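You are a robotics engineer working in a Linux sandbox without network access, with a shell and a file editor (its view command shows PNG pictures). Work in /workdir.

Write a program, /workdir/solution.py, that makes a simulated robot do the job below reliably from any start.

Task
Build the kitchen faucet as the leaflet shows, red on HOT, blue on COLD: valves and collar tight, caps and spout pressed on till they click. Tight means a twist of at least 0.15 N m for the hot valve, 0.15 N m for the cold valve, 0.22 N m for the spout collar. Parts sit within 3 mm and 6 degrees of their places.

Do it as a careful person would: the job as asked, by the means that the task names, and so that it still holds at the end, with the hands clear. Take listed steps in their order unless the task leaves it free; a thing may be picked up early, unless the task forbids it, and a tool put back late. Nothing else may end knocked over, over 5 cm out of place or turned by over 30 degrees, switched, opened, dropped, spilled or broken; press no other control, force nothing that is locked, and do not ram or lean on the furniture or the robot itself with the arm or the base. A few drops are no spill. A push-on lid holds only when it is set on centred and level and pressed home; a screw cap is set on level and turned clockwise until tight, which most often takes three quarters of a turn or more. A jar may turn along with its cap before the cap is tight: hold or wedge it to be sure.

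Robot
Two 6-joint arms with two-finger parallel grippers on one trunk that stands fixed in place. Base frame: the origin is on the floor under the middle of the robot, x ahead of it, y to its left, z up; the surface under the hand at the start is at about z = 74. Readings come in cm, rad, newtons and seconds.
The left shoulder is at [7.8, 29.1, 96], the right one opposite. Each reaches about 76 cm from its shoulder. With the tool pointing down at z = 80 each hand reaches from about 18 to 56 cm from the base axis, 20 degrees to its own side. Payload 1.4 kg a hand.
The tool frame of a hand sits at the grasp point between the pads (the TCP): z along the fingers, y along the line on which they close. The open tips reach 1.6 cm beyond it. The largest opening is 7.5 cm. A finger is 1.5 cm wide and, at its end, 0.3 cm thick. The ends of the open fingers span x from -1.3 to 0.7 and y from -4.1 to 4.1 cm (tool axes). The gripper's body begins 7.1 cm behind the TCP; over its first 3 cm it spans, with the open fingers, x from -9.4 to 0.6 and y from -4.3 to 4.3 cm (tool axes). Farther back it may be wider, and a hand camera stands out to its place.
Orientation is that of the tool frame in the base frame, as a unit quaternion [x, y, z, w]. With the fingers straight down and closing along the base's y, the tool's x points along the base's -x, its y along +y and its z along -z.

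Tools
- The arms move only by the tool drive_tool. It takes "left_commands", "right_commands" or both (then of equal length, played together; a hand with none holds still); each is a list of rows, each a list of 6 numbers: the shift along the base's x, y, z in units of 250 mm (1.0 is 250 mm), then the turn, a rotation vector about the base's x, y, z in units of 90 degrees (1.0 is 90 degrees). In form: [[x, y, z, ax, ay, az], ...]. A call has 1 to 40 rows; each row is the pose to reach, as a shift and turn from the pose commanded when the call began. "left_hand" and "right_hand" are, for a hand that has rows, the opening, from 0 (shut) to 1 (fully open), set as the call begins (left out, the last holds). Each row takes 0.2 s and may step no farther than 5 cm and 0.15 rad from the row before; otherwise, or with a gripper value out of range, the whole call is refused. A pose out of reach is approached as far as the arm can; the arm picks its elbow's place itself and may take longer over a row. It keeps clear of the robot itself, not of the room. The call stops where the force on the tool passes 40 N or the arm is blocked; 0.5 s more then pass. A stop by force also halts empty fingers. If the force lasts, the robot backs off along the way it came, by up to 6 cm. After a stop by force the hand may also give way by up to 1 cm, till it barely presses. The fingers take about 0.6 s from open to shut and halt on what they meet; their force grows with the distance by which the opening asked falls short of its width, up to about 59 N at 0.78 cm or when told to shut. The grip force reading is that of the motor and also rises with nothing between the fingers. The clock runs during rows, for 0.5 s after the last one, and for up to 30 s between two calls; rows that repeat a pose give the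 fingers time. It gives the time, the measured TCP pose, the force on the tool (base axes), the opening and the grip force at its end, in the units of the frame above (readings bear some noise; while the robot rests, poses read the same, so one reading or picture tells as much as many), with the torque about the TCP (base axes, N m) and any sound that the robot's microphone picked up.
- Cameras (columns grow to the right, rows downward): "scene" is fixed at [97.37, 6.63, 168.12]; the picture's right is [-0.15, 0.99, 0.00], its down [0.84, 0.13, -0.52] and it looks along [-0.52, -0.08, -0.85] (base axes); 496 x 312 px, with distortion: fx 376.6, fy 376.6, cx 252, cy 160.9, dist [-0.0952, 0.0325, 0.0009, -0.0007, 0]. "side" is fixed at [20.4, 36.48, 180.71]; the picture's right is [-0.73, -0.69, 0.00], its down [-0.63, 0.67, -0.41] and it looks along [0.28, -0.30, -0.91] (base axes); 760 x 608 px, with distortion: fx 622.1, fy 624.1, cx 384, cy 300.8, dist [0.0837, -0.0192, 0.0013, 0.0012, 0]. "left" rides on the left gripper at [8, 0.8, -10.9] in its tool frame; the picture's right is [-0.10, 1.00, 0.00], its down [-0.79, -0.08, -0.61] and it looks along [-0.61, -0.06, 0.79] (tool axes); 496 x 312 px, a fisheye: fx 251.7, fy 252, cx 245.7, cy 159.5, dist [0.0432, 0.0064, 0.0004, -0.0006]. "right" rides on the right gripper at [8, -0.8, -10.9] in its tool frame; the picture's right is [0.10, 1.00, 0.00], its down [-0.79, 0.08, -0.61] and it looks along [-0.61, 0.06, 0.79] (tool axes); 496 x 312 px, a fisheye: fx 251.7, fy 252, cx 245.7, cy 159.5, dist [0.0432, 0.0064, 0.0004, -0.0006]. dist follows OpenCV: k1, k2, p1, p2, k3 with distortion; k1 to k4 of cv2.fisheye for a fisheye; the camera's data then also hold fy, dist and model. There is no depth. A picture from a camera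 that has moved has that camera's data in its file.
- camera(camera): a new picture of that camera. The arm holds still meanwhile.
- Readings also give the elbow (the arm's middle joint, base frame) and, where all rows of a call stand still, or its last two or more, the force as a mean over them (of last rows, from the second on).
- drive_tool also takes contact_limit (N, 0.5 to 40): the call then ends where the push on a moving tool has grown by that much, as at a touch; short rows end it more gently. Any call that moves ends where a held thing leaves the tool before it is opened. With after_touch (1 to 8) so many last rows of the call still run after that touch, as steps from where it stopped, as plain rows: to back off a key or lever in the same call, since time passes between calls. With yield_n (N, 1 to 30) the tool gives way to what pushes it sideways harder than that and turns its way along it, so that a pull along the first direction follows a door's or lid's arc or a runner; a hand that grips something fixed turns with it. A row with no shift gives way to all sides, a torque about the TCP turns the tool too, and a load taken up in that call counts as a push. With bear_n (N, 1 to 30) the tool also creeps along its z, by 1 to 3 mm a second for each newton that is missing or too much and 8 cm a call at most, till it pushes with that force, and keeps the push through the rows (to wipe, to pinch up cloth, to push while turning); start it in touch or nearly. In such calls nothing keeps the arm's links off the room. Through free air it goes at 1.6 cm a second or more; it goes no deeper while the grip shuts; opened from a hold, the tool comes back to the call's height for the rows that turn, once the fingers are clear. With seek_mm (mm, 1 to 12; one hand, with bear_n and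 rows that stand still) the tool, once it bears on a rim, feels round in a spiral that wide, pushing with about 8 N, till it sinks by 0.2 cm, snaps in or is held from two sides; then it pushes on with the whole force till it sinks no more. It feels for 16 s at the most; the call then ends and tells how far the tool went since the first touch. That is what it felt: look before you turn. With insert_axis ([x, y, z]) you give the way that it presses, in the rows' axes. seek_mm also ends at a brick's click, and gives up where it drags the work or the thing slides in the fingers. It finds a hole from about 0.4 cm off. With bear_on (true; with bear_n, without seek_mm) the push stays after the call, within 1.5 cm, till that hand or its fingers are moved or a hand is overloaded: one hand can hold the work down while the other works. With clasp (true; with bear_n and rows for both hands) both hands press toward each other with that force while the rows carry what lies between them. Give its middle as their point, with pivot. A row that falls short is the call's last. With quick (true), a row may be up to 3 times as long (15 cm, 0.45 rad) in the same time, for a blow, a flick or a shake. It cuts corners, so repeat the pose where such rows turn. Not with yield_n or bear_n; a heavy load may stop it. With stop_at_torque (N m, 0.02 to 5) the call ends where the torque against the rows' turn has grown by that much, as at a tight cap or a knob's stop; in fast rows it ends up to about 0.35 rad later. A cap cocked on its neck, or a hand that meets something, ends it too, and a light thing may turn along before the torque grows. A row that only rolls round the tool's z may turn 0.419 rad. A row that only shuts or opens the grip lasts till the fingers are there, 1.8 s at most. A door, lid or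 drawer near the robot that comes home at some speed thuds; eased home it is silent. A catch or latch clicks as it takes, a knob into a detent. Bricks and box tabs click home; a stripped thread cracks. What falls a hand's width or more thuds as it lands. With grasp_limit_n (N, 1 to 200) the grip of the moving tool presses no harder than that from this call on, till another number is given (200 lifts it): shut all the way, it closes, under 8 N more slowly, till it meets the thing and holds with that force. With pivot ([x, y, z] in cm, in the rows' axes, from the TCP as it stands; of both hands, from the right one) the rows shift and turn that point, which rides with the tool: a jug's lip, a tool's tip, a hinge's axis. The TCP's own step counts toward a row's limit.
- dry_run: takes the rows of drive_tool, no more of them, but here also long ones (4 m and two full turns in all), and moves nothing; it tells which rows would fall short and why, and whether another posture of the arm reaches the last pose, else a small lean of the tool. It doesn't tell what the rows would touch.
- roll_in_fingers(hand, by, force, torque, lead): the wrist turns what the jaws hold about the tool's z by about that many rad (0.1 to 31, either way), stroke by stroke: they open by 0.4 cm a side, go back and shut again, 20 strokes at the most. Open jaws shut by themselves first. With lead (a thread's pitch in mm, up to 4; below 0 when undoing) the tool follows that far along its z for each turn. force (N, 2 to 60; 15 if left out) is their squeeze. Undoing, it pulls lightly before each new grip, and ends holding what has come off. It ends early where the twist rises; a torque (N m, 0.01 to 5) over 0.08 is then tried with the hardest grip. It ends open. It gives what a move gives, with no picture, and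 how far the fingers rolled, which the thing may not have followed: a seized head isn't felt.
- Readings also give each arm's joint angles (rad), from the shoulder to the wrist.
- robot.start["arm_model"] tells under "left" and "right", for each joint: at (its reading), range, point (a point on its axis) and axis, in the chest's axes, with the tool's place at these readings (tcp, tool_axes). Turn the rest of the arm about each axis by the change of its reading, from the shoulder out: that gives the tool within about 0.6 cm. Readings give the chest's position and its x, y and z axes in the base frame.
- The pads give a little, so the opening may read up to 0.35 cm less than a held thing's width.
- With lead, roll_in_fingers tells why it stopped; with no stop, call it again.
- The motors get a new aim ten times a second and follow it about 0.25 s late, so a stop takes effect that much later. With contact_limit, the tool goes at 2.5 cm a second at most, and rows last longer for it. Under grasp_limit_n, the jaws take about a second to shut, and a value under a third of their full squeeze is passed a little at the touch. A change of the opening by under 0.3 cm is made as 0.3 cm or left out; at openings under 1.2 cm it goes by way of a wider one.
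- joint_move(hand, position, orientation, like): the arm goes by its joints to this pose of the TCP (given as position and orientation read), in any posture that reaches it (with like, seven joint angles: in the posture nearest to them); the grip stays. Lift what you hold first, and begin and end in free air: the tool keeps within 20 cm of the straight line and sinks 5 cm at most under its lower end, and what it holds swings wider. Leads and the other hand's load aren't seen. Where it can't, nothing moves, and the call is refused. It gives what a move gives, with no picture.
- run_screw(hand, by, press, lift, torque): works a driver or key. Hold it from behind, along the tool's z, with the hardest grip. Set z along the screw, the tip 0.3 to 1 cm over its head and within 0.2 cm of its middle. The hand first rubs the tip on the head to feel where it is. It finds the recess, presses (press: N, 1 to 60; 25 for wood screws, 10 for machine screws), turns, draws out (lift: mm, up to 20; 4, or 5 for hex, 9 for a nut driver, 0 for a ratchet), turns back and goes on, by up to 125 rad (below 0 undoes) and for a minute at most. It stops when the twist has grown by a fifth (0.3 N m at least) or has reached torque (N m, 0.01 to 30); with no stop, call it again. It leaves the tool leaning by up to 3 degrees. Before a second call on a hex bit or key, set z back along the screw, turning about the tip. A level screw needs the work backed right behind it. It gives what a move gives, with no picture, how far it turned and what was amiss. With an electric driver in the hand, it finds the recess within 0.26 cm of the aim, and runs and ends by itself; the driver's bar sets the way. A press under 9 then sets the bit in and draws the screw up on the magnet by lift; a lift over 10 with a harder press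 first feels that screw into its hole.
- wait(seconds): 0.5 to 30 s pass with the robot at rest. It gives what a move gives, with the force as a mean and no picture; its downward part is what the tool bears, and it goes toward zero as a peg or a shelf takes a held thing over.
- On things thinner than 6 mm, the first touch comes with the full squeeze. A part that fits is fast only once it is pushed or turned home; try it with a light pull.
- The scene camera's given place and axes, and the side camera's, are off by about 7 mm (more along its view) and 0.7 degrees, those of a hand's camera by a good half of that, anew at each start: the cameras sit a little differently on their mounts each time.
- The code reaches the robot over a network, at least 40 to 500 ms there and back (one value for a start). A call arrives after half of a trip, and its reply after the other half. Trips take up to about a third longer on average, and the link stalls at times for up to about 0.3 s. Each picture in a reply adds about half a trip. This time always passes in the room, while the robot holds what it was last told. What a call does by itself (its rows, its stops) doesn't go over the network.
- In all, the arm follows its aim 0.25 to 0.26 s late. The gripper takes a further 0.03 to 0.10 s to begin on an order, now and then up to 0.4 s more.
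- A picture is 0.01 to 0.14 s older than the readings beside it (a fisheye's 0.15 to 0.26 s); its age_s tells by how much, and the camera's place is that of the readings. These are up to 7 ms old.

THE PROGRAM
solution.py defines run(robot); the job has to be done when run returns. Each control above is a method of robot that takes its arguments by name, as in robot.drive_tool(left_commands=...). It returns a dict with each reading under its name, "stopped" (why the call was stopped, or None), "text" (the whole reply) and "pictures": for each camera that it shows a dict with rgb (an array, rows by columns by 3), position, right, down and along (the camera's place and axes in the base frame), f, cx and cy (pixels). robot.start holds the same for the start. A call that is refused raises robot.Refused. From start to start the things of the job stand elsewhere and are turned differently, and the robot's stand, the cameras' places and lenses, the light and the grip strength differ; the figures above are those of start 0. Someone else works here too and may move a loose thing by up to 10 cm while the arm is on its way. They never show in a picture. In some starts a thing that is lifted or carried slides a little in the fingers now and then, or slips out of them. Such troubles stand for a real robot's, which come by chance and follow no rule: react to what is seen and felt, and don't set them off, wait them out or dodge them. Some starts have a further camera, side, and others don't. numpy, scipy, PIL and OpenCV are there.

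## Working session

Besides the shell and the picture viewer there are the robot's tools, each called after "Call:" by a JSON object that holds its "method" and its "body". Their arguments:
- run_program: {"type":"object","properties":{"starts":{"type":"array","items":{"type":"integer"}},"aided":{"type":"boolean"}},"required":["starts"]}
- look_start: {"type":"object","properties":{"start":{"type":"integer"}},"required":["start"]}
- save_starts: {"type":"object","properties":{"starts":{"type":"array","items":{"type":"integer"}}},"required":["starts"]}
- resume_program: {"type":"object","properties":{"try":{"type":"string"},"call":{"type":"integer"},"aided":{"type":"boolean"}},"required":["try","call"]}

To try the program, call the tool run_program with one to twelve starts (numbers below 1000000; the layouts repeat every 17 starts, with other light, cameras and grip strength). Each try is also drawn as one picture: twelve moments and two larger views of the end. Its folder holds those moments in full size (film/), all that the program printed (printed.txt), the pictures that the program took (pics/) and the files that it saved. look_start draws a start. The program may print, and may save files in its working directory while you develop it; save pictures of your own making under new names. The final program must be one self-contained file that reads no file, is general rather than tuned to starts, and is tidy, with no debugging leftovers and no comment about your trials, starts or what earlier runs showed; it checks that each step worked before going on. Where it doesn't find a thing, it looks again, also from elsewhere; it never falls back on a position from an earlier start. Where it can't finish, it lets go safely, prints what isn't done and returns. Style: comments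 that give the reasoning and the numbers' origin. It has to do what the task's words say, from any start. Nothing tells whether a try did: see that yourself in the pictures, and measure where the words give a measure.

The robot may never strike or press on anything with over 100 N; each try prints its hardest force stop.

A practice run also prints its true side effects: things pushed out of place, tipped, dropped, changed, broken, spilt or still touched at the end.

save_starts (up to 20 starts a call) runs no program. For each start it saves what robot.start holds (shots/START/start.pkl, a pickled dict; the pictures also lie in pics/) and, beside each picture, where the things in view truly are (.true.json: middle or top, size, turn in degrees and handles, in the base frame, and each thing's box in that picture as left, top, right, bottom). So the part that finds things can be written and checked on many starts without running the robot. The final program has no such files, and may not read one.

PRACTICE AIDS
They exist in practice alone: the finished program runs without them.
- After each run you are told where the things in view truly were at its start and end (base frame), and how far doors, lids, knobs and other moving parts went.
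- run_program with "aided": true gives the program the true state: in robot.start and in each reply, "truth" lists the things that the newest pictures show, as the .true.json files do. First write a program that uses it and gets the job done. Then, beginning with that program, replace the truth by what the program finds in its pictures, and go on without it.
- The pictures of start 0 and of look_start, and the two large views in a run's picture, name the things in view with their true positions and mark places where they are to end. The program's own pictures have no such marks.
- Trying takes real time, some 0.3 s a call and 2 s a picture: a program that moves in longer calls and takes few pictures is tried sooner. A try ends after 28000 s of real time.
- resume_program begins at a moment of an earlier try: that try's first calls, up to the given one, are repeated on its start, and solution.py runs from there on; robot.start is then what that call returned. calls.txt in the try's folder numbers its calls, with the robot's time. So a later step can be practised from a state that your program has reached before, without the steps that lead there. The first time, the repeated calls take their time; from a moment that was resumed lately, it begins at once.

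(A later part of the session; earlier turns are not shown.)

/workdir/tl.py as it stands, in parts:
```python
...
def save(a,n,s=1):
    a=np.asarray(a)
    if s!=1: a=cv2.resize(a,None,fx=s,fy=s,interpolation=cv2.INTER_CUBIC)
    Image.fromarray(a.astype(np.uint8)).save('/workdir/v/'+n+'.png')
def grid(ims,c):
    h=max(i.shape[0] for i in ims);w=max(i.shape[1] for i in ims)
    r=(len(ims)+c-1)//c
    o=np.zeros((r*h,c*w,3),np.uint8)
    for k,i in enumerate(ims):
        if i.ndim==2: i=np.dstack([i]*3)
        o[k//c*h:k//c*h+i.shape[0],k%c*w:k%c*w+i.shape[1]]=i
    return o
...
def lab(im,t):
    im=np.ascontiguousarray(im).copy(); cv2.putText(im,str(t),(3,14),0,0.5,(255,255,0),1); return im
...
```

View /workdir/v/s.png

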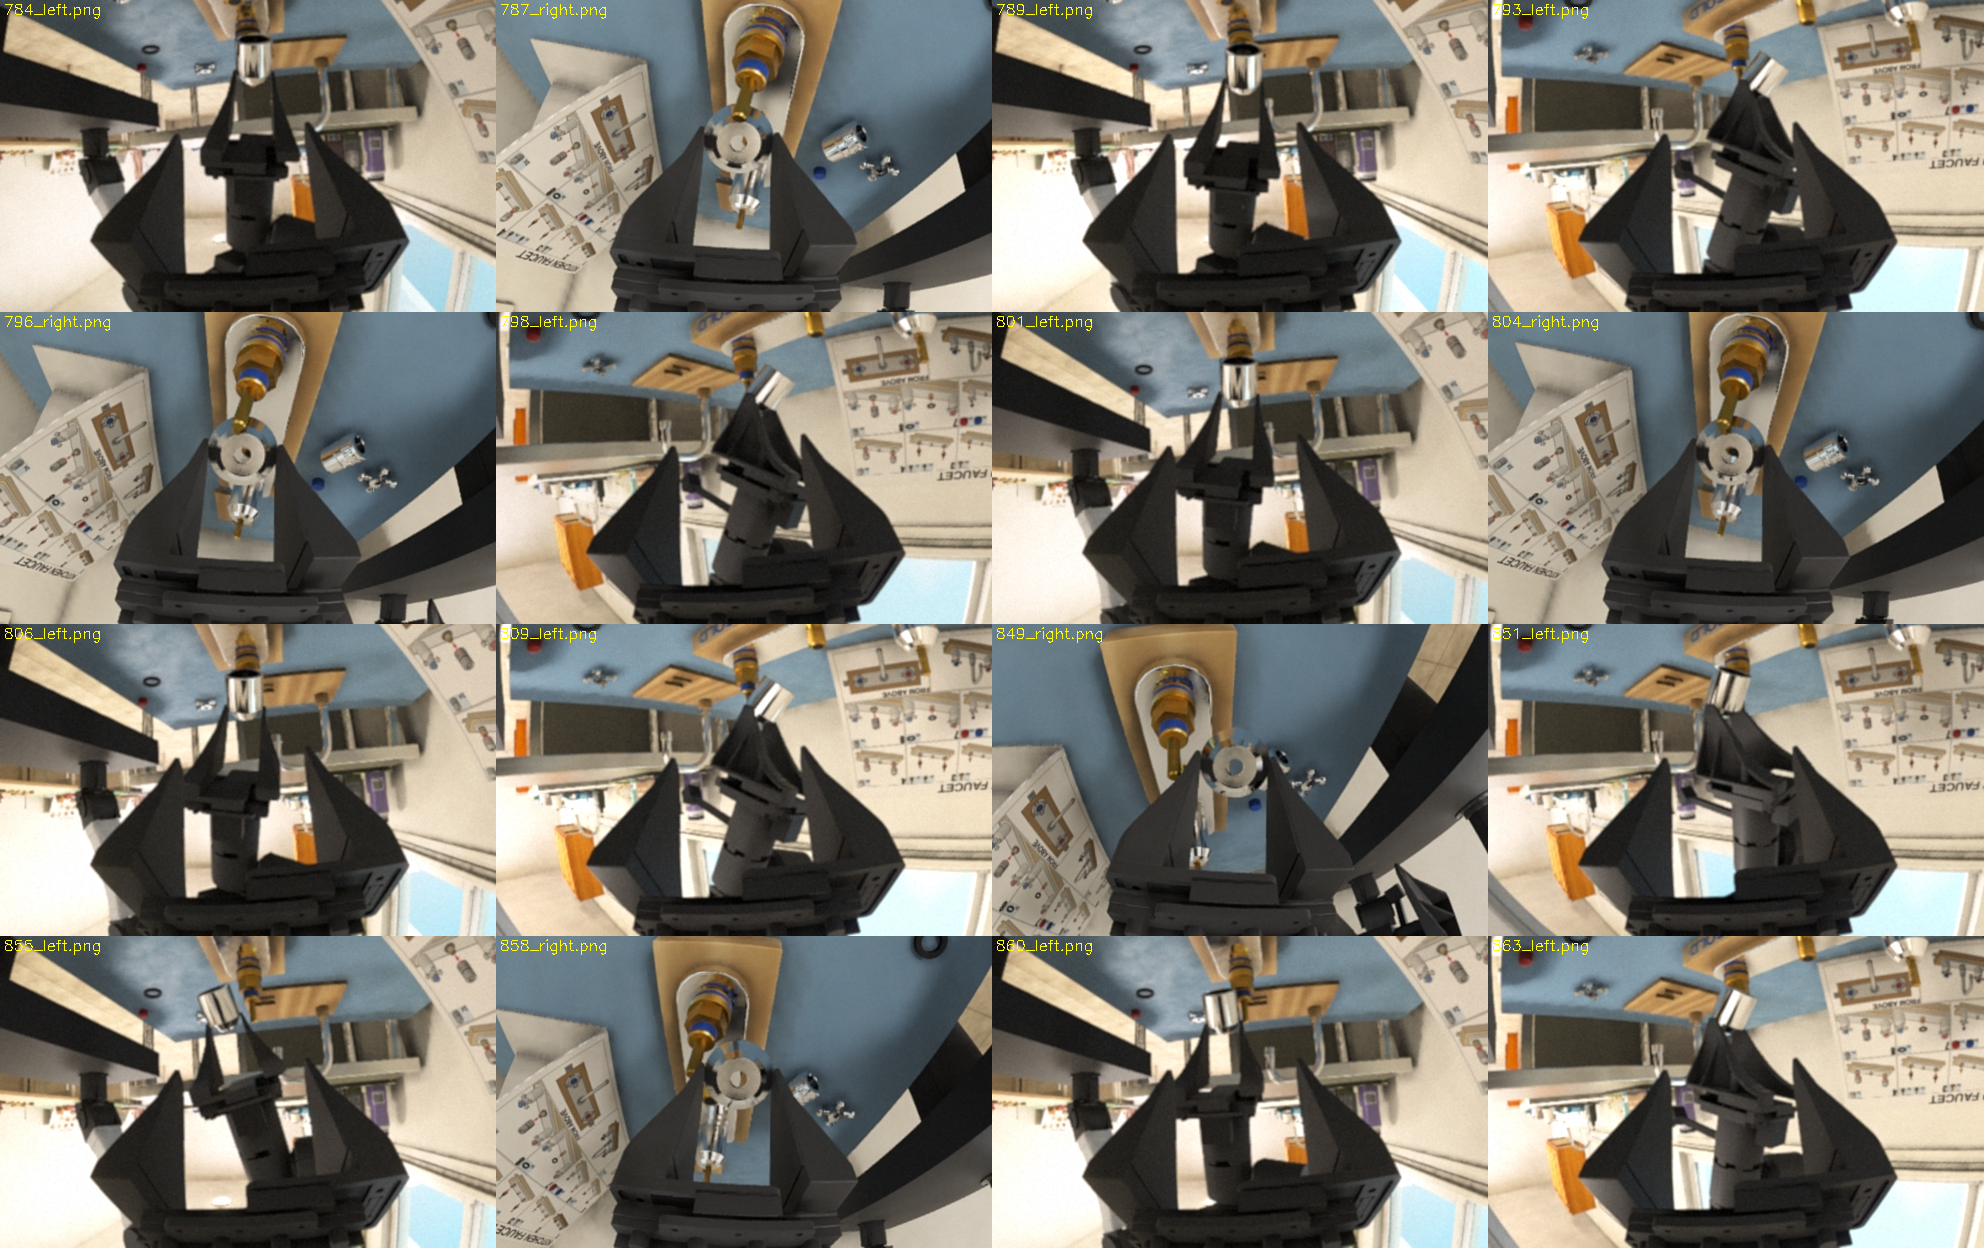

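```bash
cd /workdir; cat src/20_arm.py src/75_hands.py src/80_fit_in.py
```

```text
# ------------------------------------------------------------------ moving an arm

FULL_OPENING = 7.5
EMPTY = 0.12      # fingers that shut closer than this hold nothing
# Set-up errors of an arm, as one vector: joint zero offsets (degrees), sag of the joints
# under the arm's weight (degrees at full lever), shift (cm) and turn (degrees) of its camera.
OFFSETS, SAG, CAMERA_SHIFT, CAMERA_TURN = slice(0, 6), slice(6, 10), slice(10, 13), slice(13, 16)
ERROR_SPREAD = np.r_[[1.5] * 6, [0.4] * 4, 0.25, 0.25, 0.45, [0.4] * 3]


def joint_errors(q, errors):
    """True minus read joint angles."""
    upper = q[..., 1]
    fore = upper + q[..., 2] - math.pi / 2
    hand = fore + q[..., 3] - math.pi / 2
    # Horizontal levers (cm) of the three links, weighted by the mass that each joint bears.
    r1, r2, r3 = UPPER_ARM * np.sin(upper), 24.5 * np.cos(fore) + 6 * np.sin(fore), -12 * np.sin(hand)
    load = np.stack([(r1 + 0.7 * r2 + 0.3 * r3) / 30, (r2 + 0.5 * r3) / 25, r3 / 12,
                     np.cos(q[..., 4]) * np.cos(hand)], -1)
    degrees = errors[OFFSETS] + np.zeros_like(q)
    degrees[..., 1:5] += errors[SAG] * load
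    return np.radians(degrees)


class Setback(Exception):
    """Something didn't go as planned, and the step has to be taken up anew."""


def heard(reply, sound):
    return any("heard" in line and sound in line for line in reply["text"].splitlines())


class Rig:
    """Makes the robot's calls and keeps its latest readings."""

    def __init__(self, robot):
        self.robot, self.readings = robot, robot.start
        self.clicks = 0          # how often a part has been heard to click home
        self.pops = []           # where the moving hand was when one was heard to come loose
        self.berth = 0.0         # extra room (cm) between the arms, once the robot has found them too close

    def call(self, name, **arguments):
        try:
            reply = getattr(self.robot, name)(**arguments)
        except self.robot.Refused as refusal:
            raise Setback(f"a call was refused: {refusal}") from refusal
        if "clock" in reply:
            self.readings = reply
        self.clicks += heard(reply, "snap") or heard(reply, "click")
        self.berth = min(self.berth + 1.0 * ("meet the other arm" in reply["text"]), 3.0)
        return reply


class Arm:
    """One arm. Its methods take and give true poses; the readings' errors are dealt with here."""

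    def __init__(self, rig, name):
        self.rig, self.name, self.side = rig, name, SIDES[name]
        self.errors, self.fingertips = np.zeros(len(ERROR_SPREAD)), None
        self.aim = self.read_pose()          # the pose last commanded, as the robot reckons it
        self.opening = self.width
        self.held = self.grip = None         # the part in the hand, with its pose in the tool frame, and how it is held
        self.slipped = False                 # whether that part has been felt to leave it
        camera = rig.robot.start["pictures"][name]
        axes = np.array([camera["right"], camera["down"], camera["along"]], float).T
        self.given_mount = inverse(self.aim) @ frame(camera["position"], Rotation.from_matrix(axes).as_rotvec())

    def reading(self, what):
        return self.rig.readings[f"{self.name}_{what}"]

    def read_pose(self):
        return frame(self.reading("position"), Rotation.from_quat(self.reading("orientation")).as_rotvec())

    def to_true(self, T):
        q = solve_joints(self.side, T)[0]
        return forward(self.side, q + joint_errors(q, self.errors))

    def to_read(self, T):
        q = solve_joints(self.side, T)[0]
        return forward(self.side, q - joint_errors(q, self.errors))

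    @property
    def pose(self):
        return self.to_true(self.read_pose())

    @property
    def mount(self):
        """The camera's pose in the tool frame."""
        return self.given_mount @ frame(self.errors[CAMERA_SHIFT], np.radians(self.errors[CAMERA_TURN]))

    @property
    def width(self):
        return self.reading("gripper_width")

    def holding(self):
        """The held part, where it is in the room."""
        return Thing(self.held.shape, self.pose @ self.held.pose)

    def room(self, T):
        """How far (rad) poses are from the arm's limits; 10 cm of stretch count as one rad."""
        q, stretch = solve_joints(self.side, T)
        q = q - joint_errors(q, self.errors)
        inside = np.minimum(q - JOINT_RANGE[:, 0], JOINT_RANGE[:, 1] - q).min(-1)
        return np.minimum(inside, stretch / 10)

    def rows(self, poses):
        steps = (place_of(poses) - place_of(self.aim)) / 25
        return np.c_[steps, rotvec_between(self.aim, poses) / (math.pi / 2)].tolist()

    def send(self, poses, opening=None, **how):
        """One drive_tool call through these read poses. Tells whether it got to the last."""
        how[f"{self.name}_commands"] = self.rows(poses)
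        if opening is not None:
            self.opening = min(opening, FULL_OPENING)
            how[f"{self.name}_hand"] = self.opening / FULL_OPENING
        reply = self.rig.call("drive_tool", **how)
        if self.held is not None and "left the tool" in (reply["stopped"] or ""):
            self.slipped = True
        if heard(reply, "pop"):
            self.rig.pops.append(place_of(self.pose))
        # After a stop or a pose out of reach, the robot goes on from where it is.
        self.aim = self.read_pose() if reply["stopped"] or "out of reach" in reply["text"] else poses[-1]
        return not reply["stopped"] and distance(place_of(self.aim), place_of(poses[-1])) < 1.0

    def drive(self, goals, step=3.0, turn=0.12, rest=0, **how):
        """Go through the true poses in straight lines, by step cm and turn rad a row at most."""
        poses, last = [], self.aim
        for goal in self.to_read(np.reshape(goals, (-1, 4, 4))):
            way, about = place_of(goal) - place_of(last), rotvec_between(last, goal)
            count = max(1, math.ceil(max(np.linalg.norm(way) / step, np.linalg.norm(about) / turn)))
            poses += [moved(last, way * k / count, about * k / count) for k in range(1, count + 1)]
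            last = goal
        poses = np.array(poses + [last] * rest)
        while len(poses):
            # A row's turn is counted from the call's start, so keep that under half a turn.
            too_far = np.linalg.norm(rotvec_between(self.aim, poses[:40]), axis=1) > 2.8
            count = int(np.argmax(too_far)) if too_far.any() else 40
            if not self.send(poses[:count], **how):
                return False
            poses = poses[count:]
        return True

    def hold_still(self, rows, **how):
        return self.send(np.tile(self.aim, (rows, 1, 1)), **how)

    def nudge(self, way, about=(0.0, 0.0, 0.0), **how):
        """Move from the commanded pose, so that the joints' lag is kept as it is."""
        return self.drive(moved(self.to_true(self.aim), way, about), **how)

    def catch_up(self, goal, **how):
        """In free air the hand rests near its aim. If it doesn't, as after a stop, it is sent the rest of the way."""
        if distance(place_of(self.aim), place_of(self.read_pose())) < 0.55 or np.linalg.norm(self.reading("force")) > 8:
            return True
        self.aim = self.read_pose()
        return self.drive(goal, **how)

    def settle(self, goal, within=0.06):
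        """Take out the millimetres by which the sticking joints rest off their aim, sideways
        above all. Tells whether the hand is then at the goal, or something holds it off."""
        for _ in range(6):
            way, about = place_of(goal) - place_of(self.pose), rotvec_between(self.pose, goal)
            if np.linalg.norm(way * [1, 1, 0.4]) < within or distance(place_of(self.aim), place_of(self.read_pose())) > 0.9:
                break
            self.nudge(0.6 * way, 0.6 * about * (np.linalg.norm(about) > 0.015))
        return distance(place_of(self.pose), place_of(goal)) < 0.3


# ------------------------------------------------------------------ taking and putting

class Hands(Crew):
    """Takes parts, sets them down and feels for what they meet."""

    def __init__(self, robot):
        super().__init__(robot)
        self.shunned = []        # tool poses at which a part couldn't be taken or moved

    def planner(self, part):
        """A planner for this part, which knows of everything else as an obstacle."""
        rest = copy.copy(self)
        rest.scene = copy.copy(self.scene)
        rest.scene.loose, rest.scene.built = ([other for other in parts if other is not part] for parts in (self.scene.loose, self.scene.built))
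        return Planner(part.shape, rest.scene, rest.things(), {arm: rest.solids(arm, other_parked=True) for arm in self.arms}, self.shunned)

    def approach(self, arm, goal):
        """Move gently to the goal; tells whether the hand got there without meeting anything."""
        for _ in range(5):       # friction can feign a touch, so go on while there is headway
            before = place_of(arm.pose)
            arrived = arm.drive(goal, step=1.0, contact_limit=8) and arm.catch_up(goal, contact_limit=8)
            if arrived or distance(before, place_of(arm.pose)) < 0.15:
                break
        if distance(place_of(arm.pose), place_of(goal)) < 0.8 and arm.settle(goal, 0.1):
            return True
        self.relax(arm)
        return False

    def sink(self, arm, depth, push, steer=lambda: np.zeros(3), done=lambda: False):
        """Lower the hand in steps of 2 mm by depth, or till it stalls and pushes with that force.
        Tells whether it got that deep freely. steer() gives the sideways error to take out on the way."""
        heights, free = [arm.pose[2, 3]], []
        for _ in range(int(depth / 0.2 + push) + 8):
            left = depth - (heights[0] - heights[-1])
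            stalled = len(heights) > 2 and heights[-3] - heights[-1] < 0.2
            force = arm.reading("force")[2] - min(np.median(free or [8.0]), 8.0)
            if left < 0.05 or done() or force > (push if stalled else push + 12):
                return left < 0.05 and force < push / 2
            self.insist(arm.nudge(0.6 * steer() - np.clip(left, 0.12, 0.2) * UP, rest=1))
            heights.append(arm.pose[2, 3])
            # While the hand keeps up with its steps, the force that is read is only the joints' friction.
            if len(free) < 2 or heights[-2] - heights[-1] > 0.12 and len(free) < 4:
                free.append(arm.reading("force")[2])
        return False

    def press(self, arm, push):
        """Push down till something clicks, with about that force at most. The soft arm would
        swerve and tilt under the load and jam the part, so that is taken out at each step."""
        start, clicks = arm.pose, self.rig.clicks
        for _ in range(45):
            way, about = place_of(start) - place_of(arm.pose), rotvec_between(arm.pose, start)
            if self.rig.clicks > clicks or arm.reading("force")[2] > push or way[2] > 1.2:
                break
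            self.insist(arm.nudge(0.7 * beyond(way * [1, 1, 0], 0.08) - 0.15 * UP, 0.7 * beyond(about, 0.007), rest=1))

    def relax(self, arm):
        """Take the push off: the soft joints would spring as the fingers open."""
        self.insist(arm.drive(arm.pose))

    def take(self, move, part, pictures):
        """Pick the loose part up. The pictures are close ones of the same arm."""
        arm, grip, kind = move.arm, move.grip, part.shape
        back = HANDLING[kind].clear_way(inverse(part.pose) @ move.pick)
        self.shunned.append(move.pick)      # unless it turns out well
        self.go(arm, backed(move.pick, back), opening=grip.opening)

        # A last look shows whether it is still there, and from where it counts most.
        last = self.look(arm)
        seen = self.scene.rested(part.located(pictures[-2:] + [last], spread_of(0.25, (0.02, 0.02, 0.06)), self.scene.hiding()))
        if any(fit.picture is last and fit.count > 25 and fit.support < 0.4 * kind.usual for fit in seen.fits):
            raise Setback(f"the {kind.name} doesn't show where it should")
        tool = seen.pose @ inverse(part.pose) @ move.pick
        flat = np.ptp(carry(seen.pose, kind.body)[:, 2]) < 0.9
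        if not self.approach(arm, raised(tool, 0.4 * flat)):
            self.withdraw(arm, back)
            raise Setback(f"the fingers met something on their way to the {kind.name}")
        if flat:     # a flat thing is only caught with the fingertips right on the ground
            self.sink(arm, 1.2, 2.5, steer=lambda: (place_of(tool) - place_of(arm.pose)) * [1, 1, 0])
            self.relax(arm)
        arm.hold_still(6, opening=0.0)
        if not grip.holds(arm.width):
            self.let_go(arm, grip.opening, back)
            raise Setback(f"the fingers didn't catch the {kind.name}")
        self.shunned.pop()
        self.scene.loose.remove(part)
        pose = inverse(arm.pose) @ seen.pose
        if kind.period:      # of its like turns, the one that has the grip's place at the pads
            pose = min(pose @ spin(Z, np.arange(0, 6.2, kind.period)), key=lambda pose: distance(carry(pose, place_of(grip.place)), PAD))
        elif abs(pose[1, 2]) < 0.7:      # a round part is taken to lie with its y along the hand's
            pose = pose @ spin(Z, heading(pose[1]) - math.pi / 2)
        arm.held, arm.grip = Thing(kind, centred(pose, grip)), grip
        pops = len(self.rig.pops)
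        self.insist(arm.nudge(lift_off(arm.pose) + 1.0 * (kind is SPOUT) * UP, step=1.0))
        del self.rig.pops[pops:]      # it may have come off a place where it was half clipped on

    def shove(self, part, most):
        """Push a loose part out of a tight place, if there is a way that risks no more than that."""
        risk, arm, start, way = self.planner(part).shove(part)
        if risk > min(most, 25):
            return False
        self.shunned.append(start)
        self.park(self.other(arm))
        self.go(arm, backed(start, 5.0), opening=0.0)
        if self.approach(arm, start):
            self.approach(arm, frame(way + 0.6 * unit(way)) @ start)      # the first 6 mm only close the gap
            part.pose = frame(beyond((place_of(arm.pose) - place_of(start)) * [1, 1, 0], 0.6)) @ part.pose
            self.insist(arm.drive(frame(-0.6 * unit(way)) @ arm.pose))
        self.withdraw(arm, 5.0)
        return True

    def withdraw(self, arm, way):
        """Draw the fingers back along their length, and a little upward."""
        self.insist(arm.drive(raised(backed(arm.pose, way), 0.6), step=1.5))

    def let_go(self, arm, opening, way):
        self.relax(arm)
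        arm.hold_still(2, opening=opening)
        arm.held = None
        if arm.width < opening - 0.6:      # they have run into something, and would wedge against it
            arm.hold_still(1, opening=max(arm.width - 0.3, 0.0))
        self.withdraw(arm, way)

    def set_down(self, arm, put, rest=None):
        """Leave the held part on the table, with the tool at about this pose, to be taken anew.
< truncated lines 294-425 >
...ave slid or swung.
        pivot, others = arm.pose @ shift(*PAD), [self.scene.whole(), fingers]
        seen = held.located(pictures, spread_of((0.2, 0.15, 0.2), (0.012, 0.025, 0.02)), others, pivot)
        if may_have_slid:
            swing = 0.2 if step.kind.size > 1.4 else 0.04      # a cap is too small to show its lean
            for slide in [(0, 0, 0), (0, 0, 0.9), (0.8, 0, 0.4), (-0.8, 0, 0.4), (0, 0, -0.9)]:
                slid = Thing(step.kind, arm.pose @ shift(*slide) @ arm.held.pose).located(
                    pictures, spread_of((0.5, 0.15, 0.5), (0.03, swing, 0.1)), others, pivot)
                seen = slid if slid.support > 1.12 * seen.support else seen
                if seen.support > 0.6 * step.kind.usual:
                    break
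        if seen.support < 0.35 * step.kind.usual:
            raise Setback(f"the {step.kind.name} can't be made out in the hand")
        if step.kind is SPOUT:      # its own hand only sees the arc, which says little about the foot
            seen = Thing(SPIGOT, seen.pose).located(pictures[1:], spread_of(0.4, 0.02), others)
        arm.held = Thing(step.kind, inverse(arm.pose) @ seen.pose)
        return distance(place_of(seen.pose), place_of(held.pose)) + 3 * angle_between(seen.pose, turned_like(held.pose, seen.pose, step.period))

    # -------------------------------------------------------------- putting in

    def line_up(self, arm, step, twice):
        """Bring the held part to just over its place, measuring till that changes nothing much."""
        self.measure(arm, step, may_have_slid=True, twice=twice)
        for _ in range(3):
            self.insist(arm.drive([self.over_goal(arm, step, height) for height in (arm.holding().pose[2, 3], step.entry + 0.6)], step=0.8))
            if self.measure(arm, step, twice=twice) < 0.25:
                break

    def insert(self, arm, step, put):
        """Lower the held part into its place, and press it home if it has to click."""
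        self.go(arm, raised(put, self.approach_height(step) - step.release))
        self.post_watcher(arm, step)
        misses = []
        while len(misses) < 12:
            if len(misses) % 3 == 0:
                self.line_up(arm, step, twice=bool(misses) or step.kind is SPOUT)
            aim, clicks, entered = next_try(misses), self.rig.clicks, []
            arm.settle(shift(*aim) @ self.over_goal(arm, step, step.entry + 0.6))

            def steer():     # once it has entered, the part is guided by what it goes onto
                if arm.holding().pose[2, 3] < step.entry - 0.1:
                    return np.zeros(3)
                entered.append(self.sideways(arm, step))
                return aim - entered[-1]

            def clicked():
                return self.rig.clicks > clicks

            depth = arm.holding().pose[2, 3] - step.release + 0.7 * (step.kind is not WASHER)
            if step.kind is WASHER:
                depth = min(depth, lowest_tip(arm.side, arm.width, arm.pose) - SEAT_TOP - 0.3)
            freely = self.sink(arm, depth, 4.0, steer, clicked)
            if step.push and not clicked() and arm.holding().pose[2, 3] < step.inside + 0.1 + 0.04 * len(misses):
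                self.press(arm, step.push)
            beside = np.linalg.norm(self.sideways(arm, step)) > (0.25 if step.push else 0.8)      # the push has made it slide off
            if clicked() or arm.holding().pose[2, 3] < (step.entry - 0.2 if freely else step.inside) and not beside:
                return
            misses.append(entered[-1] if entered else aim)
            self.relax(arm)
            self.insist(arm.nudge((step.entry + 0.7 - arm.holding().pose[2, 3]) * UP, step=0.5))
        self.insist(arm.nudge((self.approach_height(step) - step.entry) * UP, step=1.0))
        raise Setback(f"the {step.name} doesn't go in")

    def slip_on(self, arm):
        """Draw the seal's pinched side out over the post's edge, till its free side bears on the post."""
        outward = unit(arm.pose[:3, 1] * [1, 1, 0]) * np.sign(arm.grip.place[1, 3])
        self.relax(arm)
        arm.settle(shift(*(0.55 * outward + 0.1 * UP)) @ arm.pose, 0.1)

    def hangs_on_post(self, step, part):
        return step.kind is SEAL and part.shape is SEAL and distance(part.middle, place_of(self.goal(step, 79.6))) < 1.5

    def ease_down(self, step, seal):
        """Free a seal that hangs cocked on its post: one fingertip wipes its high side off the
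        top, then both push it down, astride the post. Returns the arm that has done it."""
        high, opening = -unit(seal.pose[:3, 2] * [1, 1, 0]), 2.4
        azimuths, tilts = np.meshgrid(np.radians(np.arange(-180, 180, 10)), np.arange(0, 0.8, 0.08))
        tools = self.goal(step, POST_TOP + 0.25) @ pointing(azimuths.ravel(), tilts.ravel()) @ shift(-0.55, 0, -TIP)
        costs = np.array([strain(arm, raised(tools, 1.0), opening, self.solids(arm, other_parked=True))
                          + strain(arm, np.array([raised(tools, -1.5), raised(tools, 4.0)]), opening, []).sum(0)
                          + 3 * tilts.ravel() ** 2 - 6 * (tools[:, :3, 1] @ high) ** 2 for arm in self.arms])
        which, k = np.unravel_index(costs.argmin(), costs.shape)
        arm, astride = self.arms[which], tools[k]
        # The wiping finger starts over the ring's hole, which lies the farther out the steeper it hangs.
        top = (carry(seal.pose, SEAL.middle) - place_of(self.goal(step, 0))) @ high + 1.385 * seal.pose[2, 2]
        start = astride @ shift(y=min(top - 2.7, -1.5) * np.sign(astride[:3, 1] @ high))
        self.park(self.other(arm))
        self.go(arm, raised(start, 3.0), opening=opening)
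        self.approach(arm, start)
        if not self.approach(arm, astride):      # the ring gives no farther, so the finger steps over it
            self.insist(arm.drive([shift(*-0.2 * high) @ arm.pose, raised(arm.pose, 1.2), raised(astride, 1.2)], step=0.6))
            arm.settle(raised(astride, 0.9))
        self.sink(arm, arm.pose[2, 3] - astride[2, 3] + 1.8, 8.0, lambda: (place_of(astride) - place_of(arm.pose)) * [1, 1, 0])
        self.insist(arm.drive([arm.pose, raised(astride, 1.0), raised(astride, 4.0)], step=1.0))
        arm.hold_still(1, opening=FULL_OPENING)
        return arm

    def perches(self, step, pose):
        """Where a part may be that has been let go over its place, turned like pose, or in any way if that is None."""
        if step.kind is SEAL:      # it may hang on the post's edge, leaning any way, a little or steeply
            return [self.goal(step, 80.0) @ spin(Z, yaw) @ shift(out) @ spin(Y, lean) @ shift(*-SEAL.middle)
                    for out, lean, count in ((0.1, 0.45, 6), (0.7, 0.95, 12)) for yaw in np.arange(count) * 2 * math.pi / count]
        if pose is not None:
            return [pose, raised(pose, step.entry - pose[2, 3])]
        in_line = [self.goal(step, height) @ spin(Z, yaw) for height in (step.release, step.entry) for yaw in step.kind.yaws(np.eye(4))[::2]]
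        on_rim = [self.goal(step, step.entry) @ spin(Z, yaw) @ shift(0.9) for yaw in np.arange(6) * math.pi / 3]
        return in_line + on_rim * (step.kind is WASHER)

    def check(self, arm, step, pose=None):
        """Look at the place of this step, over which the arm has just let go of a part at this pose,
        if one is given. Returns the part as it is seen, and whether it sits in its place."""
        goal = Thing(step.kind, self.goal(step, step.rests_at))
        goal.pose = turned_like(goal.pose, goal.pose if pose is None else pose, step.period)
        in_place, guesses = Thing(WASHER_STEM if step.kind is WASHER else step.kind, goal.pose), self.perches(step, pose)
        for close in (False, True)[pose is None:]:
            if close:
                self.unseen = solids_of([goal] + [Thing(step.kind, guess) for guess in guesses])
                pictures, others = self.try_looks(arm, [(goal.middle, 0.5, 17 + step.kind.size, {"azimuth": a}) for a in (-0.6, 0.6)]), []
                self.unseen = []
            else:
                pictures, others = [self.look(arm), self.look(self.other(arm))], [Fingers(arm.width, arm.pose)]
            pictures = [self.anchored(picture, step, others + [goal]) for picture in pictures]
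            others = others + [self.scene.whole()]
            seated = in_place.located(pictures, spread_of(0.1, 0.03), others)
            astray = max((Thing(step.kind, guess).located(pictures, spread_of(0.4, 0.15), others) for guess in guesses),
                         key=lambda part: part.support)
            seen = astray if astray.support > 1.2 * seated.support else seated
            seen.rating = seen.support / step.kind.usual
            if pose is None:      # with no word from the hand, the pictures have to be the surer
                seen.rating *= 0.8 * true_to_colour(seen)
            # The task allows 3 mm and 6 degrees.
            askew = angle_between(seen.pose, turned_like(goal.pose, seen.pose, step.period))
            off = distance(place_of(seen.pose), place_of(goal.pose)) if step.kind is SPOUT else distance(seen.middle, goal.middle)
            if seen.rating > 0.5 and off < 0.35 and askew < (0.09 if step.kind is HANDLE else 0.2):
                return seen, True
        return seen, False

    def square_up(self, step, spout):
        """Swivel the spout till its outlet faces the front within 1.3 degrees, which is 2.5 mm there."""
        goal, grip = self.goal(step, step.seated), on_arc(0.8, 0)
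        planner = self.planner(spout)
        whole = planner.scene.whole()
        ways = [(cost + 2 * (tilt - 0.15) ** 2, arm, tool) for arm in self.arms
                for tilt, cost, tool in zip(TILTS, *planner.reaches(arm, grip, goal, np.abs(TILTS - 0.4) < 0.5))]
        cost, arm, tool = min(ways, key=lambda way: way[0])
        held, aim = inverse(goal) @ tool, 0.0
        for tried in range(5):
            # From above, the line of its arc shows against the faucet's edges.
            pictures = []
            for _ in range(2):
                pictures += self.try_looks(arm, [(carry(goal, (-4, 0, 6)), 0.1, 27.0, {"unlike": pictures})])
            seen = Thing(SPOUT, spout.pose).located([self.anchored(picture, step, [], whole) for picture in pictures],
                                                    spread_of(0.15, (0.01, 0.01, 0.05)), [whole], goal @ shift(z=15))
            askew = heading((inverse(goal) @ seen.pose)[:, 0])
            spout.pose = goal @ spin(Z, askew)
            if abs(askew) < 0.022 or tried == 4 or cost > 10 or seen.support < 0.5 * SPOUT.usual:
                return
            aim -= 0.7 * askew * (tried > 0)      # what is left after a turn is the arm's own error
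            self.go(arm, backed(spout.pose @ held, 5.0), opening=grip.opening)
            if self.approach(arm, spout.pose @ held):
                arm.hold_still(1, opening=0.0)
                arm.settle(goal @ spin(Z, aim) @ held)
            self.let_go(arm, grip.opening, 5.0)

    # -------------------------------------------------------------- screwing

    def strokes(self, centre, opening):
        """The arm, the tool's tilt, and the first azimuth and the sweep of the longest stroke that is clear."""
        best = (-np.inf,)
        azimuths, tilts = np.radians(np.arange(-180, 181, 10)), np.arange(0.1, 0.95, 0.08)
        for arm in self.arms:
            tools = centre @ pointing(azimuths[None], tilts[:, None] + 0 * azimuths) @ shift(*-PAD)
            costs = (strain(arm, tools, opening, self.solids(arm, other_parked=True))
                     + strain(arm, raised(tools, -0.4), opening, []) + strain(arm, raised(tools, 7), opening, []))
            for (k, tilt), sixths in itertools.product(enumerate(tilts), (1, 2, 3)):
                worst = np.lib.stride_tricks.sliding_window_view(costs[k], 6 * sixths + 1).max(1)
                worth = 0.6 * sixths - worst.min() - 3 * (tilt - 0.26) ** 2
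                if worth > best[0]:
                    best = worth, arm, tilt, azimuths[worst.argmin() + 6 * sixths], sixths * math.pi / 3
        if best[0] < -10:
            raise Setback("there is no room for the hand to turn")
        return best[1:]

    def screw(self, step, part):
        """Turn the part clockwise, stroke by stroke, till it takes well over the twist that is asked."""
        height, width = (81.8, 2.9) if step.kind is not COLLAR else (82.4, 3.3)
        centre, opening = self.goal(step, height), width + 1.5
        arm, tilt, first, sweep = self.strokes(centre, opening)

        def tools(start, end, press=0.0):
            azimuths = np.linspace(start, end, 2 + int(abs(end - start) / 0.11))[1:]
            return raised(centre, -press) @ pointing(azimuths, tilt) @ shift(*-PAD)

        def azimuth():
            return first + wrap(heading((inverse(centre) @ arm.pose)[:, 1]) - math.pi / 2 - first + sweep / 2) - sweep / 2

        self.park(self.other(arm))
        start = tools(first, first)[-1]
        self.go(arm, raised(start, 7.0), opening=opening)
        turned, idle, tight = 0.0, [], False
        there = self.approach(arm, start)
        while there and not tight and turned < 5 * 2 * math.pi:        # three turns are usual
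            arm.hold_still(1, opening=0.0)
            there = width - 0.7 < arm.width < width + 0.4
            for _ in range(12 * there):
                # The thread only takes under a light push, which the soft joints give for 3.5 mm.
                if arm.drive(tools(azimuth(), first - sweep, 0.35), stop_at_torque=0.35):
                    idle.append(arm.reading("ft_torque")[2])
                    break
                tight = self.holds_twist(arm, centre, np.median(idle or [0.1]) + step.twist + 0.2)
                if tight or azimuth() < first - sweep + 0.05:
                    break
            turned += first - azimuth()
            part.pose = self.goal(step, step.seated if tight else step.release) @ spin(Z, azimuth() + math.pi / 2)
            self.relax(arm)
            arm.hold_still(1, opening=opening)
            if there and not tight:
                self.insist(arm.drive(tools(azimuth(), first), turn=0.14))
                arm.settle(start, 0.12)
        self.insist(arm.nudge(7.0 * UP))
        if not tight:
            raise Setback(f"the {step.name} doesn't get tight")

    def holds_twist(self, arm, centre, twist):
        """Turn on by small steps; tells whether the twist then rises to this and stays."""
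        twists = []
        for _ in range(8):
            self.insist(arm.drive(centre @ spin(Z, -0.04) @ inverse(centre) @ arm.to_true(arm.aim), rest=3))
            twists.append(arm.reading("ft_torque")[2])
            if len(twists) > 1 and min(twists[-2:]) > twist:
                return True
            if len(twists) > 2 and twists[-1] < twists[-3] + 0.1 and twists[-1] < twist:
                break
        return False
```

```bash
cd /workdir; python3 - <<E
from dv import *
from PIL import Image
fs=sorted(glob.glob('runs/042_start143/pics/*.png'),key=lambda f:int(os.path.basename(f).split('_')[0]))[-42:-16]
save(grid([lab(cv2.resize(np.array(Image.open(f).convert('RGB')),None,fx=.8,fy=.8,interpolation=cv2.INTER_AREA),os.path.basename(f)) for f in fs[2:]],5),'s')
E
sed -n 108,170p src/75_hands.py; sed -n 1,100p src/80_fit_in.py
```

```text
            part.pose = frame(beyond((place_of(arm.pose) - place_of(start)) * [1, 1, 0], 0.6)) @ part.pose
            self.insist(arm.drive(frame(-0.6 * unit(way)) @ arm.pose))
        self.withdraw(arm, 5.0)
        return True

    def withdraw(self, arm, way):
        """Draw the fingers back along their length, and a little upward."""
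        self.insist(arm.drive(raised(backed(arm.pose, way), 0.6), step=1.5))

    def let_go(self, arm, opening, way):
        self.relax(arm)
        arm.hold_still(2, opening=opening)
        arm.held = None
        if arm.width < opening - 0.6:      # they have run into something, and would wedge against it
            arm.hold_still(1, opening=max(arm.width - 0.3, 0.0))
        self.withdraw(arm, way)

    def set_down(self, arm, put, rest=None):
        """Leave the held part on the table, with the tool at about this pose, to be taken anew.

        Unless it is known in which rest it will end, it is looked for afterwards."""
        kind = arm.held.shape
        lowest = carry(put @ arm.held.pose, kind.body)[:, 2].min() - 0.05
        above = raised(put, TABLE + 0.9 - lowest)
        self.go(arm, raised(above, 2.5))
        self.approach(arm, above)
        self.sink(arm, 2.0, 3.0)
        part, way = arm.holding(), HANDLING[kind].clear_way(inverse(arm.held.pose))
        if rest is not None:
            part.pose = turned_like(shift(*(part.middle - carry(rest, kind.middle))[:2]) @ rest, part.pose, 0.0)
        self.relax(arm)
        (self.scene.lost if rest is None else self.scene.loose).append(part)
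        self.let_go(arm, arm.grip.opening, way)

    def lay_aside(self, arm):
        """Set the held part down on a free spot; it is tipped only as far as the hand needs to reach the table."""
        spots, puts, costs = free_spots(self.scene, self.things()), [], []
        for tip in (0.0, -0.35, 0.35, -0.7, 0.7):
            tool = arm.pose @ spin(Y, tip)
            part = Thing(arm.held.shape, tool @ arm.held.pose)
            lowest = min(carry(part.pose, part.shape.body)[:, 2].min(), lowest_tip(arm.side, arm.grip.opening, tool) - 0.2)
            for spot, yaw in itertools.product(spots, np.radians(np.arange(-180, 180, 20))):
                puts.append(shift(*spot) @ spin(Z, yaw) @ shift(*-part.middle[:2], -lowest) @ tool)
                costs.append(6 * abs(tip))
        puts = np.array(puts)
        self.park(self.other(arm))
        costs += strain(arm, np.array([puts, raised(puts, 3.5), backed(puts, 5.0)]), FULL_OPENING, self.solids(arm)).sum(0)
        costs += 0.03 * np.linalg.norm(place_of(puts) - place_of(arm.pose), axis=1) + 0.2 * angle_between(puts, arm.pose)
        self.set_down(arm, puts[costs.argmin()])


def centred(pose, grip):
    """A part's pose in the tool frame once the shutting fingers have centred it and, if it lay askew, squared it."""
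    pad = carry(pose, place_of(grip.place))
    axis = pose[:3, 2] if abs(pose[1, 2]) < 0.7 else pose[:3, 2] * np.sign(pose[1, 2])
    square = unit(axis * ([1, 0, 1] if abs(pose[1, 2]) < 0.7 else [0, 1, 0]))
    return frame(pad * [1, 0, 1], np.cross(axis, square)) @ shift(*-pad) @ pose


# ------------------------------------------------------------------ the leaflet's steps

class Step:
    """One step of the leaflet. The heights are those of the part's foot: where it first can meet
    what it goes onto, below which it is surely on, where it is let go, and where it ends. side
    is 1 for HOT, -1 for COLD. A part that clicks takes a push (N); one that screws, a twist (N m)."""

    def __init__(self, kind, side, entry, inside, release, seated, push=0.0, twist=0.0):
        self.kind, self.side, self.push, self.twist = kind, side, push, twist
        self.entry, self.inside, self.release, self.seated = entry, inside, release, seated
        self.rests_at = release if twist else seated      # once it is let go
        self.name = {1: "hot ", 0: "", -1: "cold "}[side] + kind.name.split()[-1]
        # The handles have to stand square and the spout to face the front; the others may have any turn.
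        self.period = kind.period if kind in (HANDLE, SPOUT) else 0.0


STEPS = (
    # The fingers can't open inside of the seat, so the washer falls its last 6 mm.
    [Step(WASHER, side, SEAT_TOP, 79.85, 79.4, 78.8) for side in (1, -1)]
    # A valve goes over the washer's stem, and its thread then draws it in by 5 mm.
    + [Step(kind, side, 81.6, 80.6, 80.0, 79.5, twist=0.15) for kind, side in ((HOT_VALVE, 1), (COLD_VALVE, -1))]
    + [Step(SHROUD, side, 81.9, 79.8, DECK_TOP, DECK_TOP) for side in (1, -1)]
    + [Step(HANDLE, side, 86.2, 84.9, 83.6, 83.6) for side in (1, -1)]
    + [Step(kind, side, 86.2, 85.75, 85.25, 85.25, push=16) for kind, side in ((HOT_CAP, 1), (COLD_CAP, -1))]
    # The finger in the seal doesn't pass over the post, so the seal is let go at its top.
    + [Step(SEAL, 0, POST_TOP + 0.2, 81.0, 80.8, DECK_TOP), Step(COLLAR, 0, POST_TOP, 79.9, 79.4, 78.9, twist=0.22),
       Step(SPOUT, 0, 83.7, 82.4, 81.5, 81.5, push=27)])


def next_try(misses):
    """Where to try a part next, off the measured middle of its place: the likeliest spot that no miss rules out."""
    spots = np.array([(x, y, 0) for x in np.arange(-10, 11) for y in np.arange(-10, 11)]) * 0.05
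    odds = np.exp(-0.5 * (spots ** 2).sum(1) / 0.17 ** 2)
    for miss in misses:
        odds *= 1 - 0.9 * np.exp(-0.5 * ((spots - miss) ** 2).sum(1) / 0.1 ** 2)
    return spots[odds.argmax()]


class Fitter(Hands):
    """Puts held parts into their places, and screws them tight."""

    def goal(self, step, height):
        return self.scene.front() @ shift(0, step.side * SEAT_Y, height)

    def approach_height(self, step):
        """From this height of its foot on, a part is well clear of what stands in its place.
        A valve or the collar may have slid down in the fingers by 2.5 cm on the way, and still be held."""
        tops = [solid.pose[2, 3] + solid.half[2] for solid in solids_of(self.scene.built)
                if over([solid], place_of(self.goal(step, 0))[None])[0]]
        return max(tops + [step.entry]) + (3.6 if step.twist else 2.3)

    def over_goal(self, arm, step, height):
        """The tool pose that has the held part in line with its place, its foot at this height."""
        return turned_like(self.goal(step, height), arm.holding().pose, step.period) @ arm.grip.offer @ inverse(arm.held.pose)

    def sideways(self, arm, step):
        """How far the held part's foot is off the axis of its place."""
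        return (place_of(arm.holding().pose @ inverse(arm.grip.offer)) - place_of(self.goal(step, 0))) * [1, 1, 0]

    # -------------------------------------------------------------- measuring at the faucet

    def anchored(self, picture, step, others, whole=None):
        """The picture with its place taken from the faucet in it, which is surer than the arm's readings."""
        fit = Fit(whole or self.scene.whole(), picture, shift(*place_of(self.goal(step, step.entry))), spread_of(0.25, 0.01), others)
        if fit.support > 0.3 and fit.count > 40:
            picture.put(self.scene.faucet.pose @ inverse(fit.pose) @ picture.pose, 0.03)
        return picture

    def post_watcher(self, arm, step, unlike=()):
        """Bring the other hand to where it sees the place of the arm's part from the side, if it can.

        A part swings about the line on which the fingers close, so it shows best along that."""
        watcher, put = self.other(arm), self.over_goal(arm, step, step.release)
        points = carry(self.goal(step, step.entry), [(x, y, z) for x in (-0.7, 0.7) for y in (-0.7, 0.7) for z in (0.1, 1.2)])
        azimuth = wrap(heading(put[:, 1]) - heading(points[0] - arm_base(watcher.side)), math.pi)
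        hands = [arm.pose, put, raised(backed(put, HANDLING[step.kind].clear_way(inverse(arm.held.pose))), 0.6)]
        pose, cost = self.viewpoint_for(watcher, points, 1.0, 21.0, azimuth, unlike,
                                        hiding=[Fingers(arm.width, self.over_goal(arm, step, step.entry + 0.6))],
                                        solids=[solid for hand in hands for solid in arm_solids(arm, hand)])
        if cost < 12:
            with contextlib.suppress(Setback):
                self.go(watcher, pose, opening=FULL_OPENING)

    def measure(self, arm, step, may_have_slid=False, twice=False):
        """See where the held part is: from its own hand and from the other, which may take two views."""
        pictures = [self.look(arm), self.look(self.other(arm))]
        if twice:
            self.post_watcher(arm, step, pictures[1:])
            pictures.append(self.look(self.other(arm)))
        held, fingers = arm.holding(), Fingers(arm.width, arm.pose)
        pictures = [self.anchored(picture, step, [held, fingers]) for picture in pictures]
        # The fingers fix it along their y; across that it may have slid or swung.
        pivot, others = arm.pose @ shift(*PAD), [self.scene.whole(), fingers]
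        seen = held.located(pictures, spread_of((0.2, 0.15, 0.2), (0.012, 0.025, 0.02)), others, pivot)
        if may_have_slid:
            swing = 0.2 if step.kind.size > 1.4 else 0.04      # a cap is too small to show its lean
            for slide in [(0, 0, 0), (0, 0, 0.9), (0.8, 0, 0.4), (-0.8, 0, 0.4), (0, 0, -0.9)]:
                slid = Thing(step.kind, arm.pose @ shift(*slide) @ arm.held.pose).located(
```

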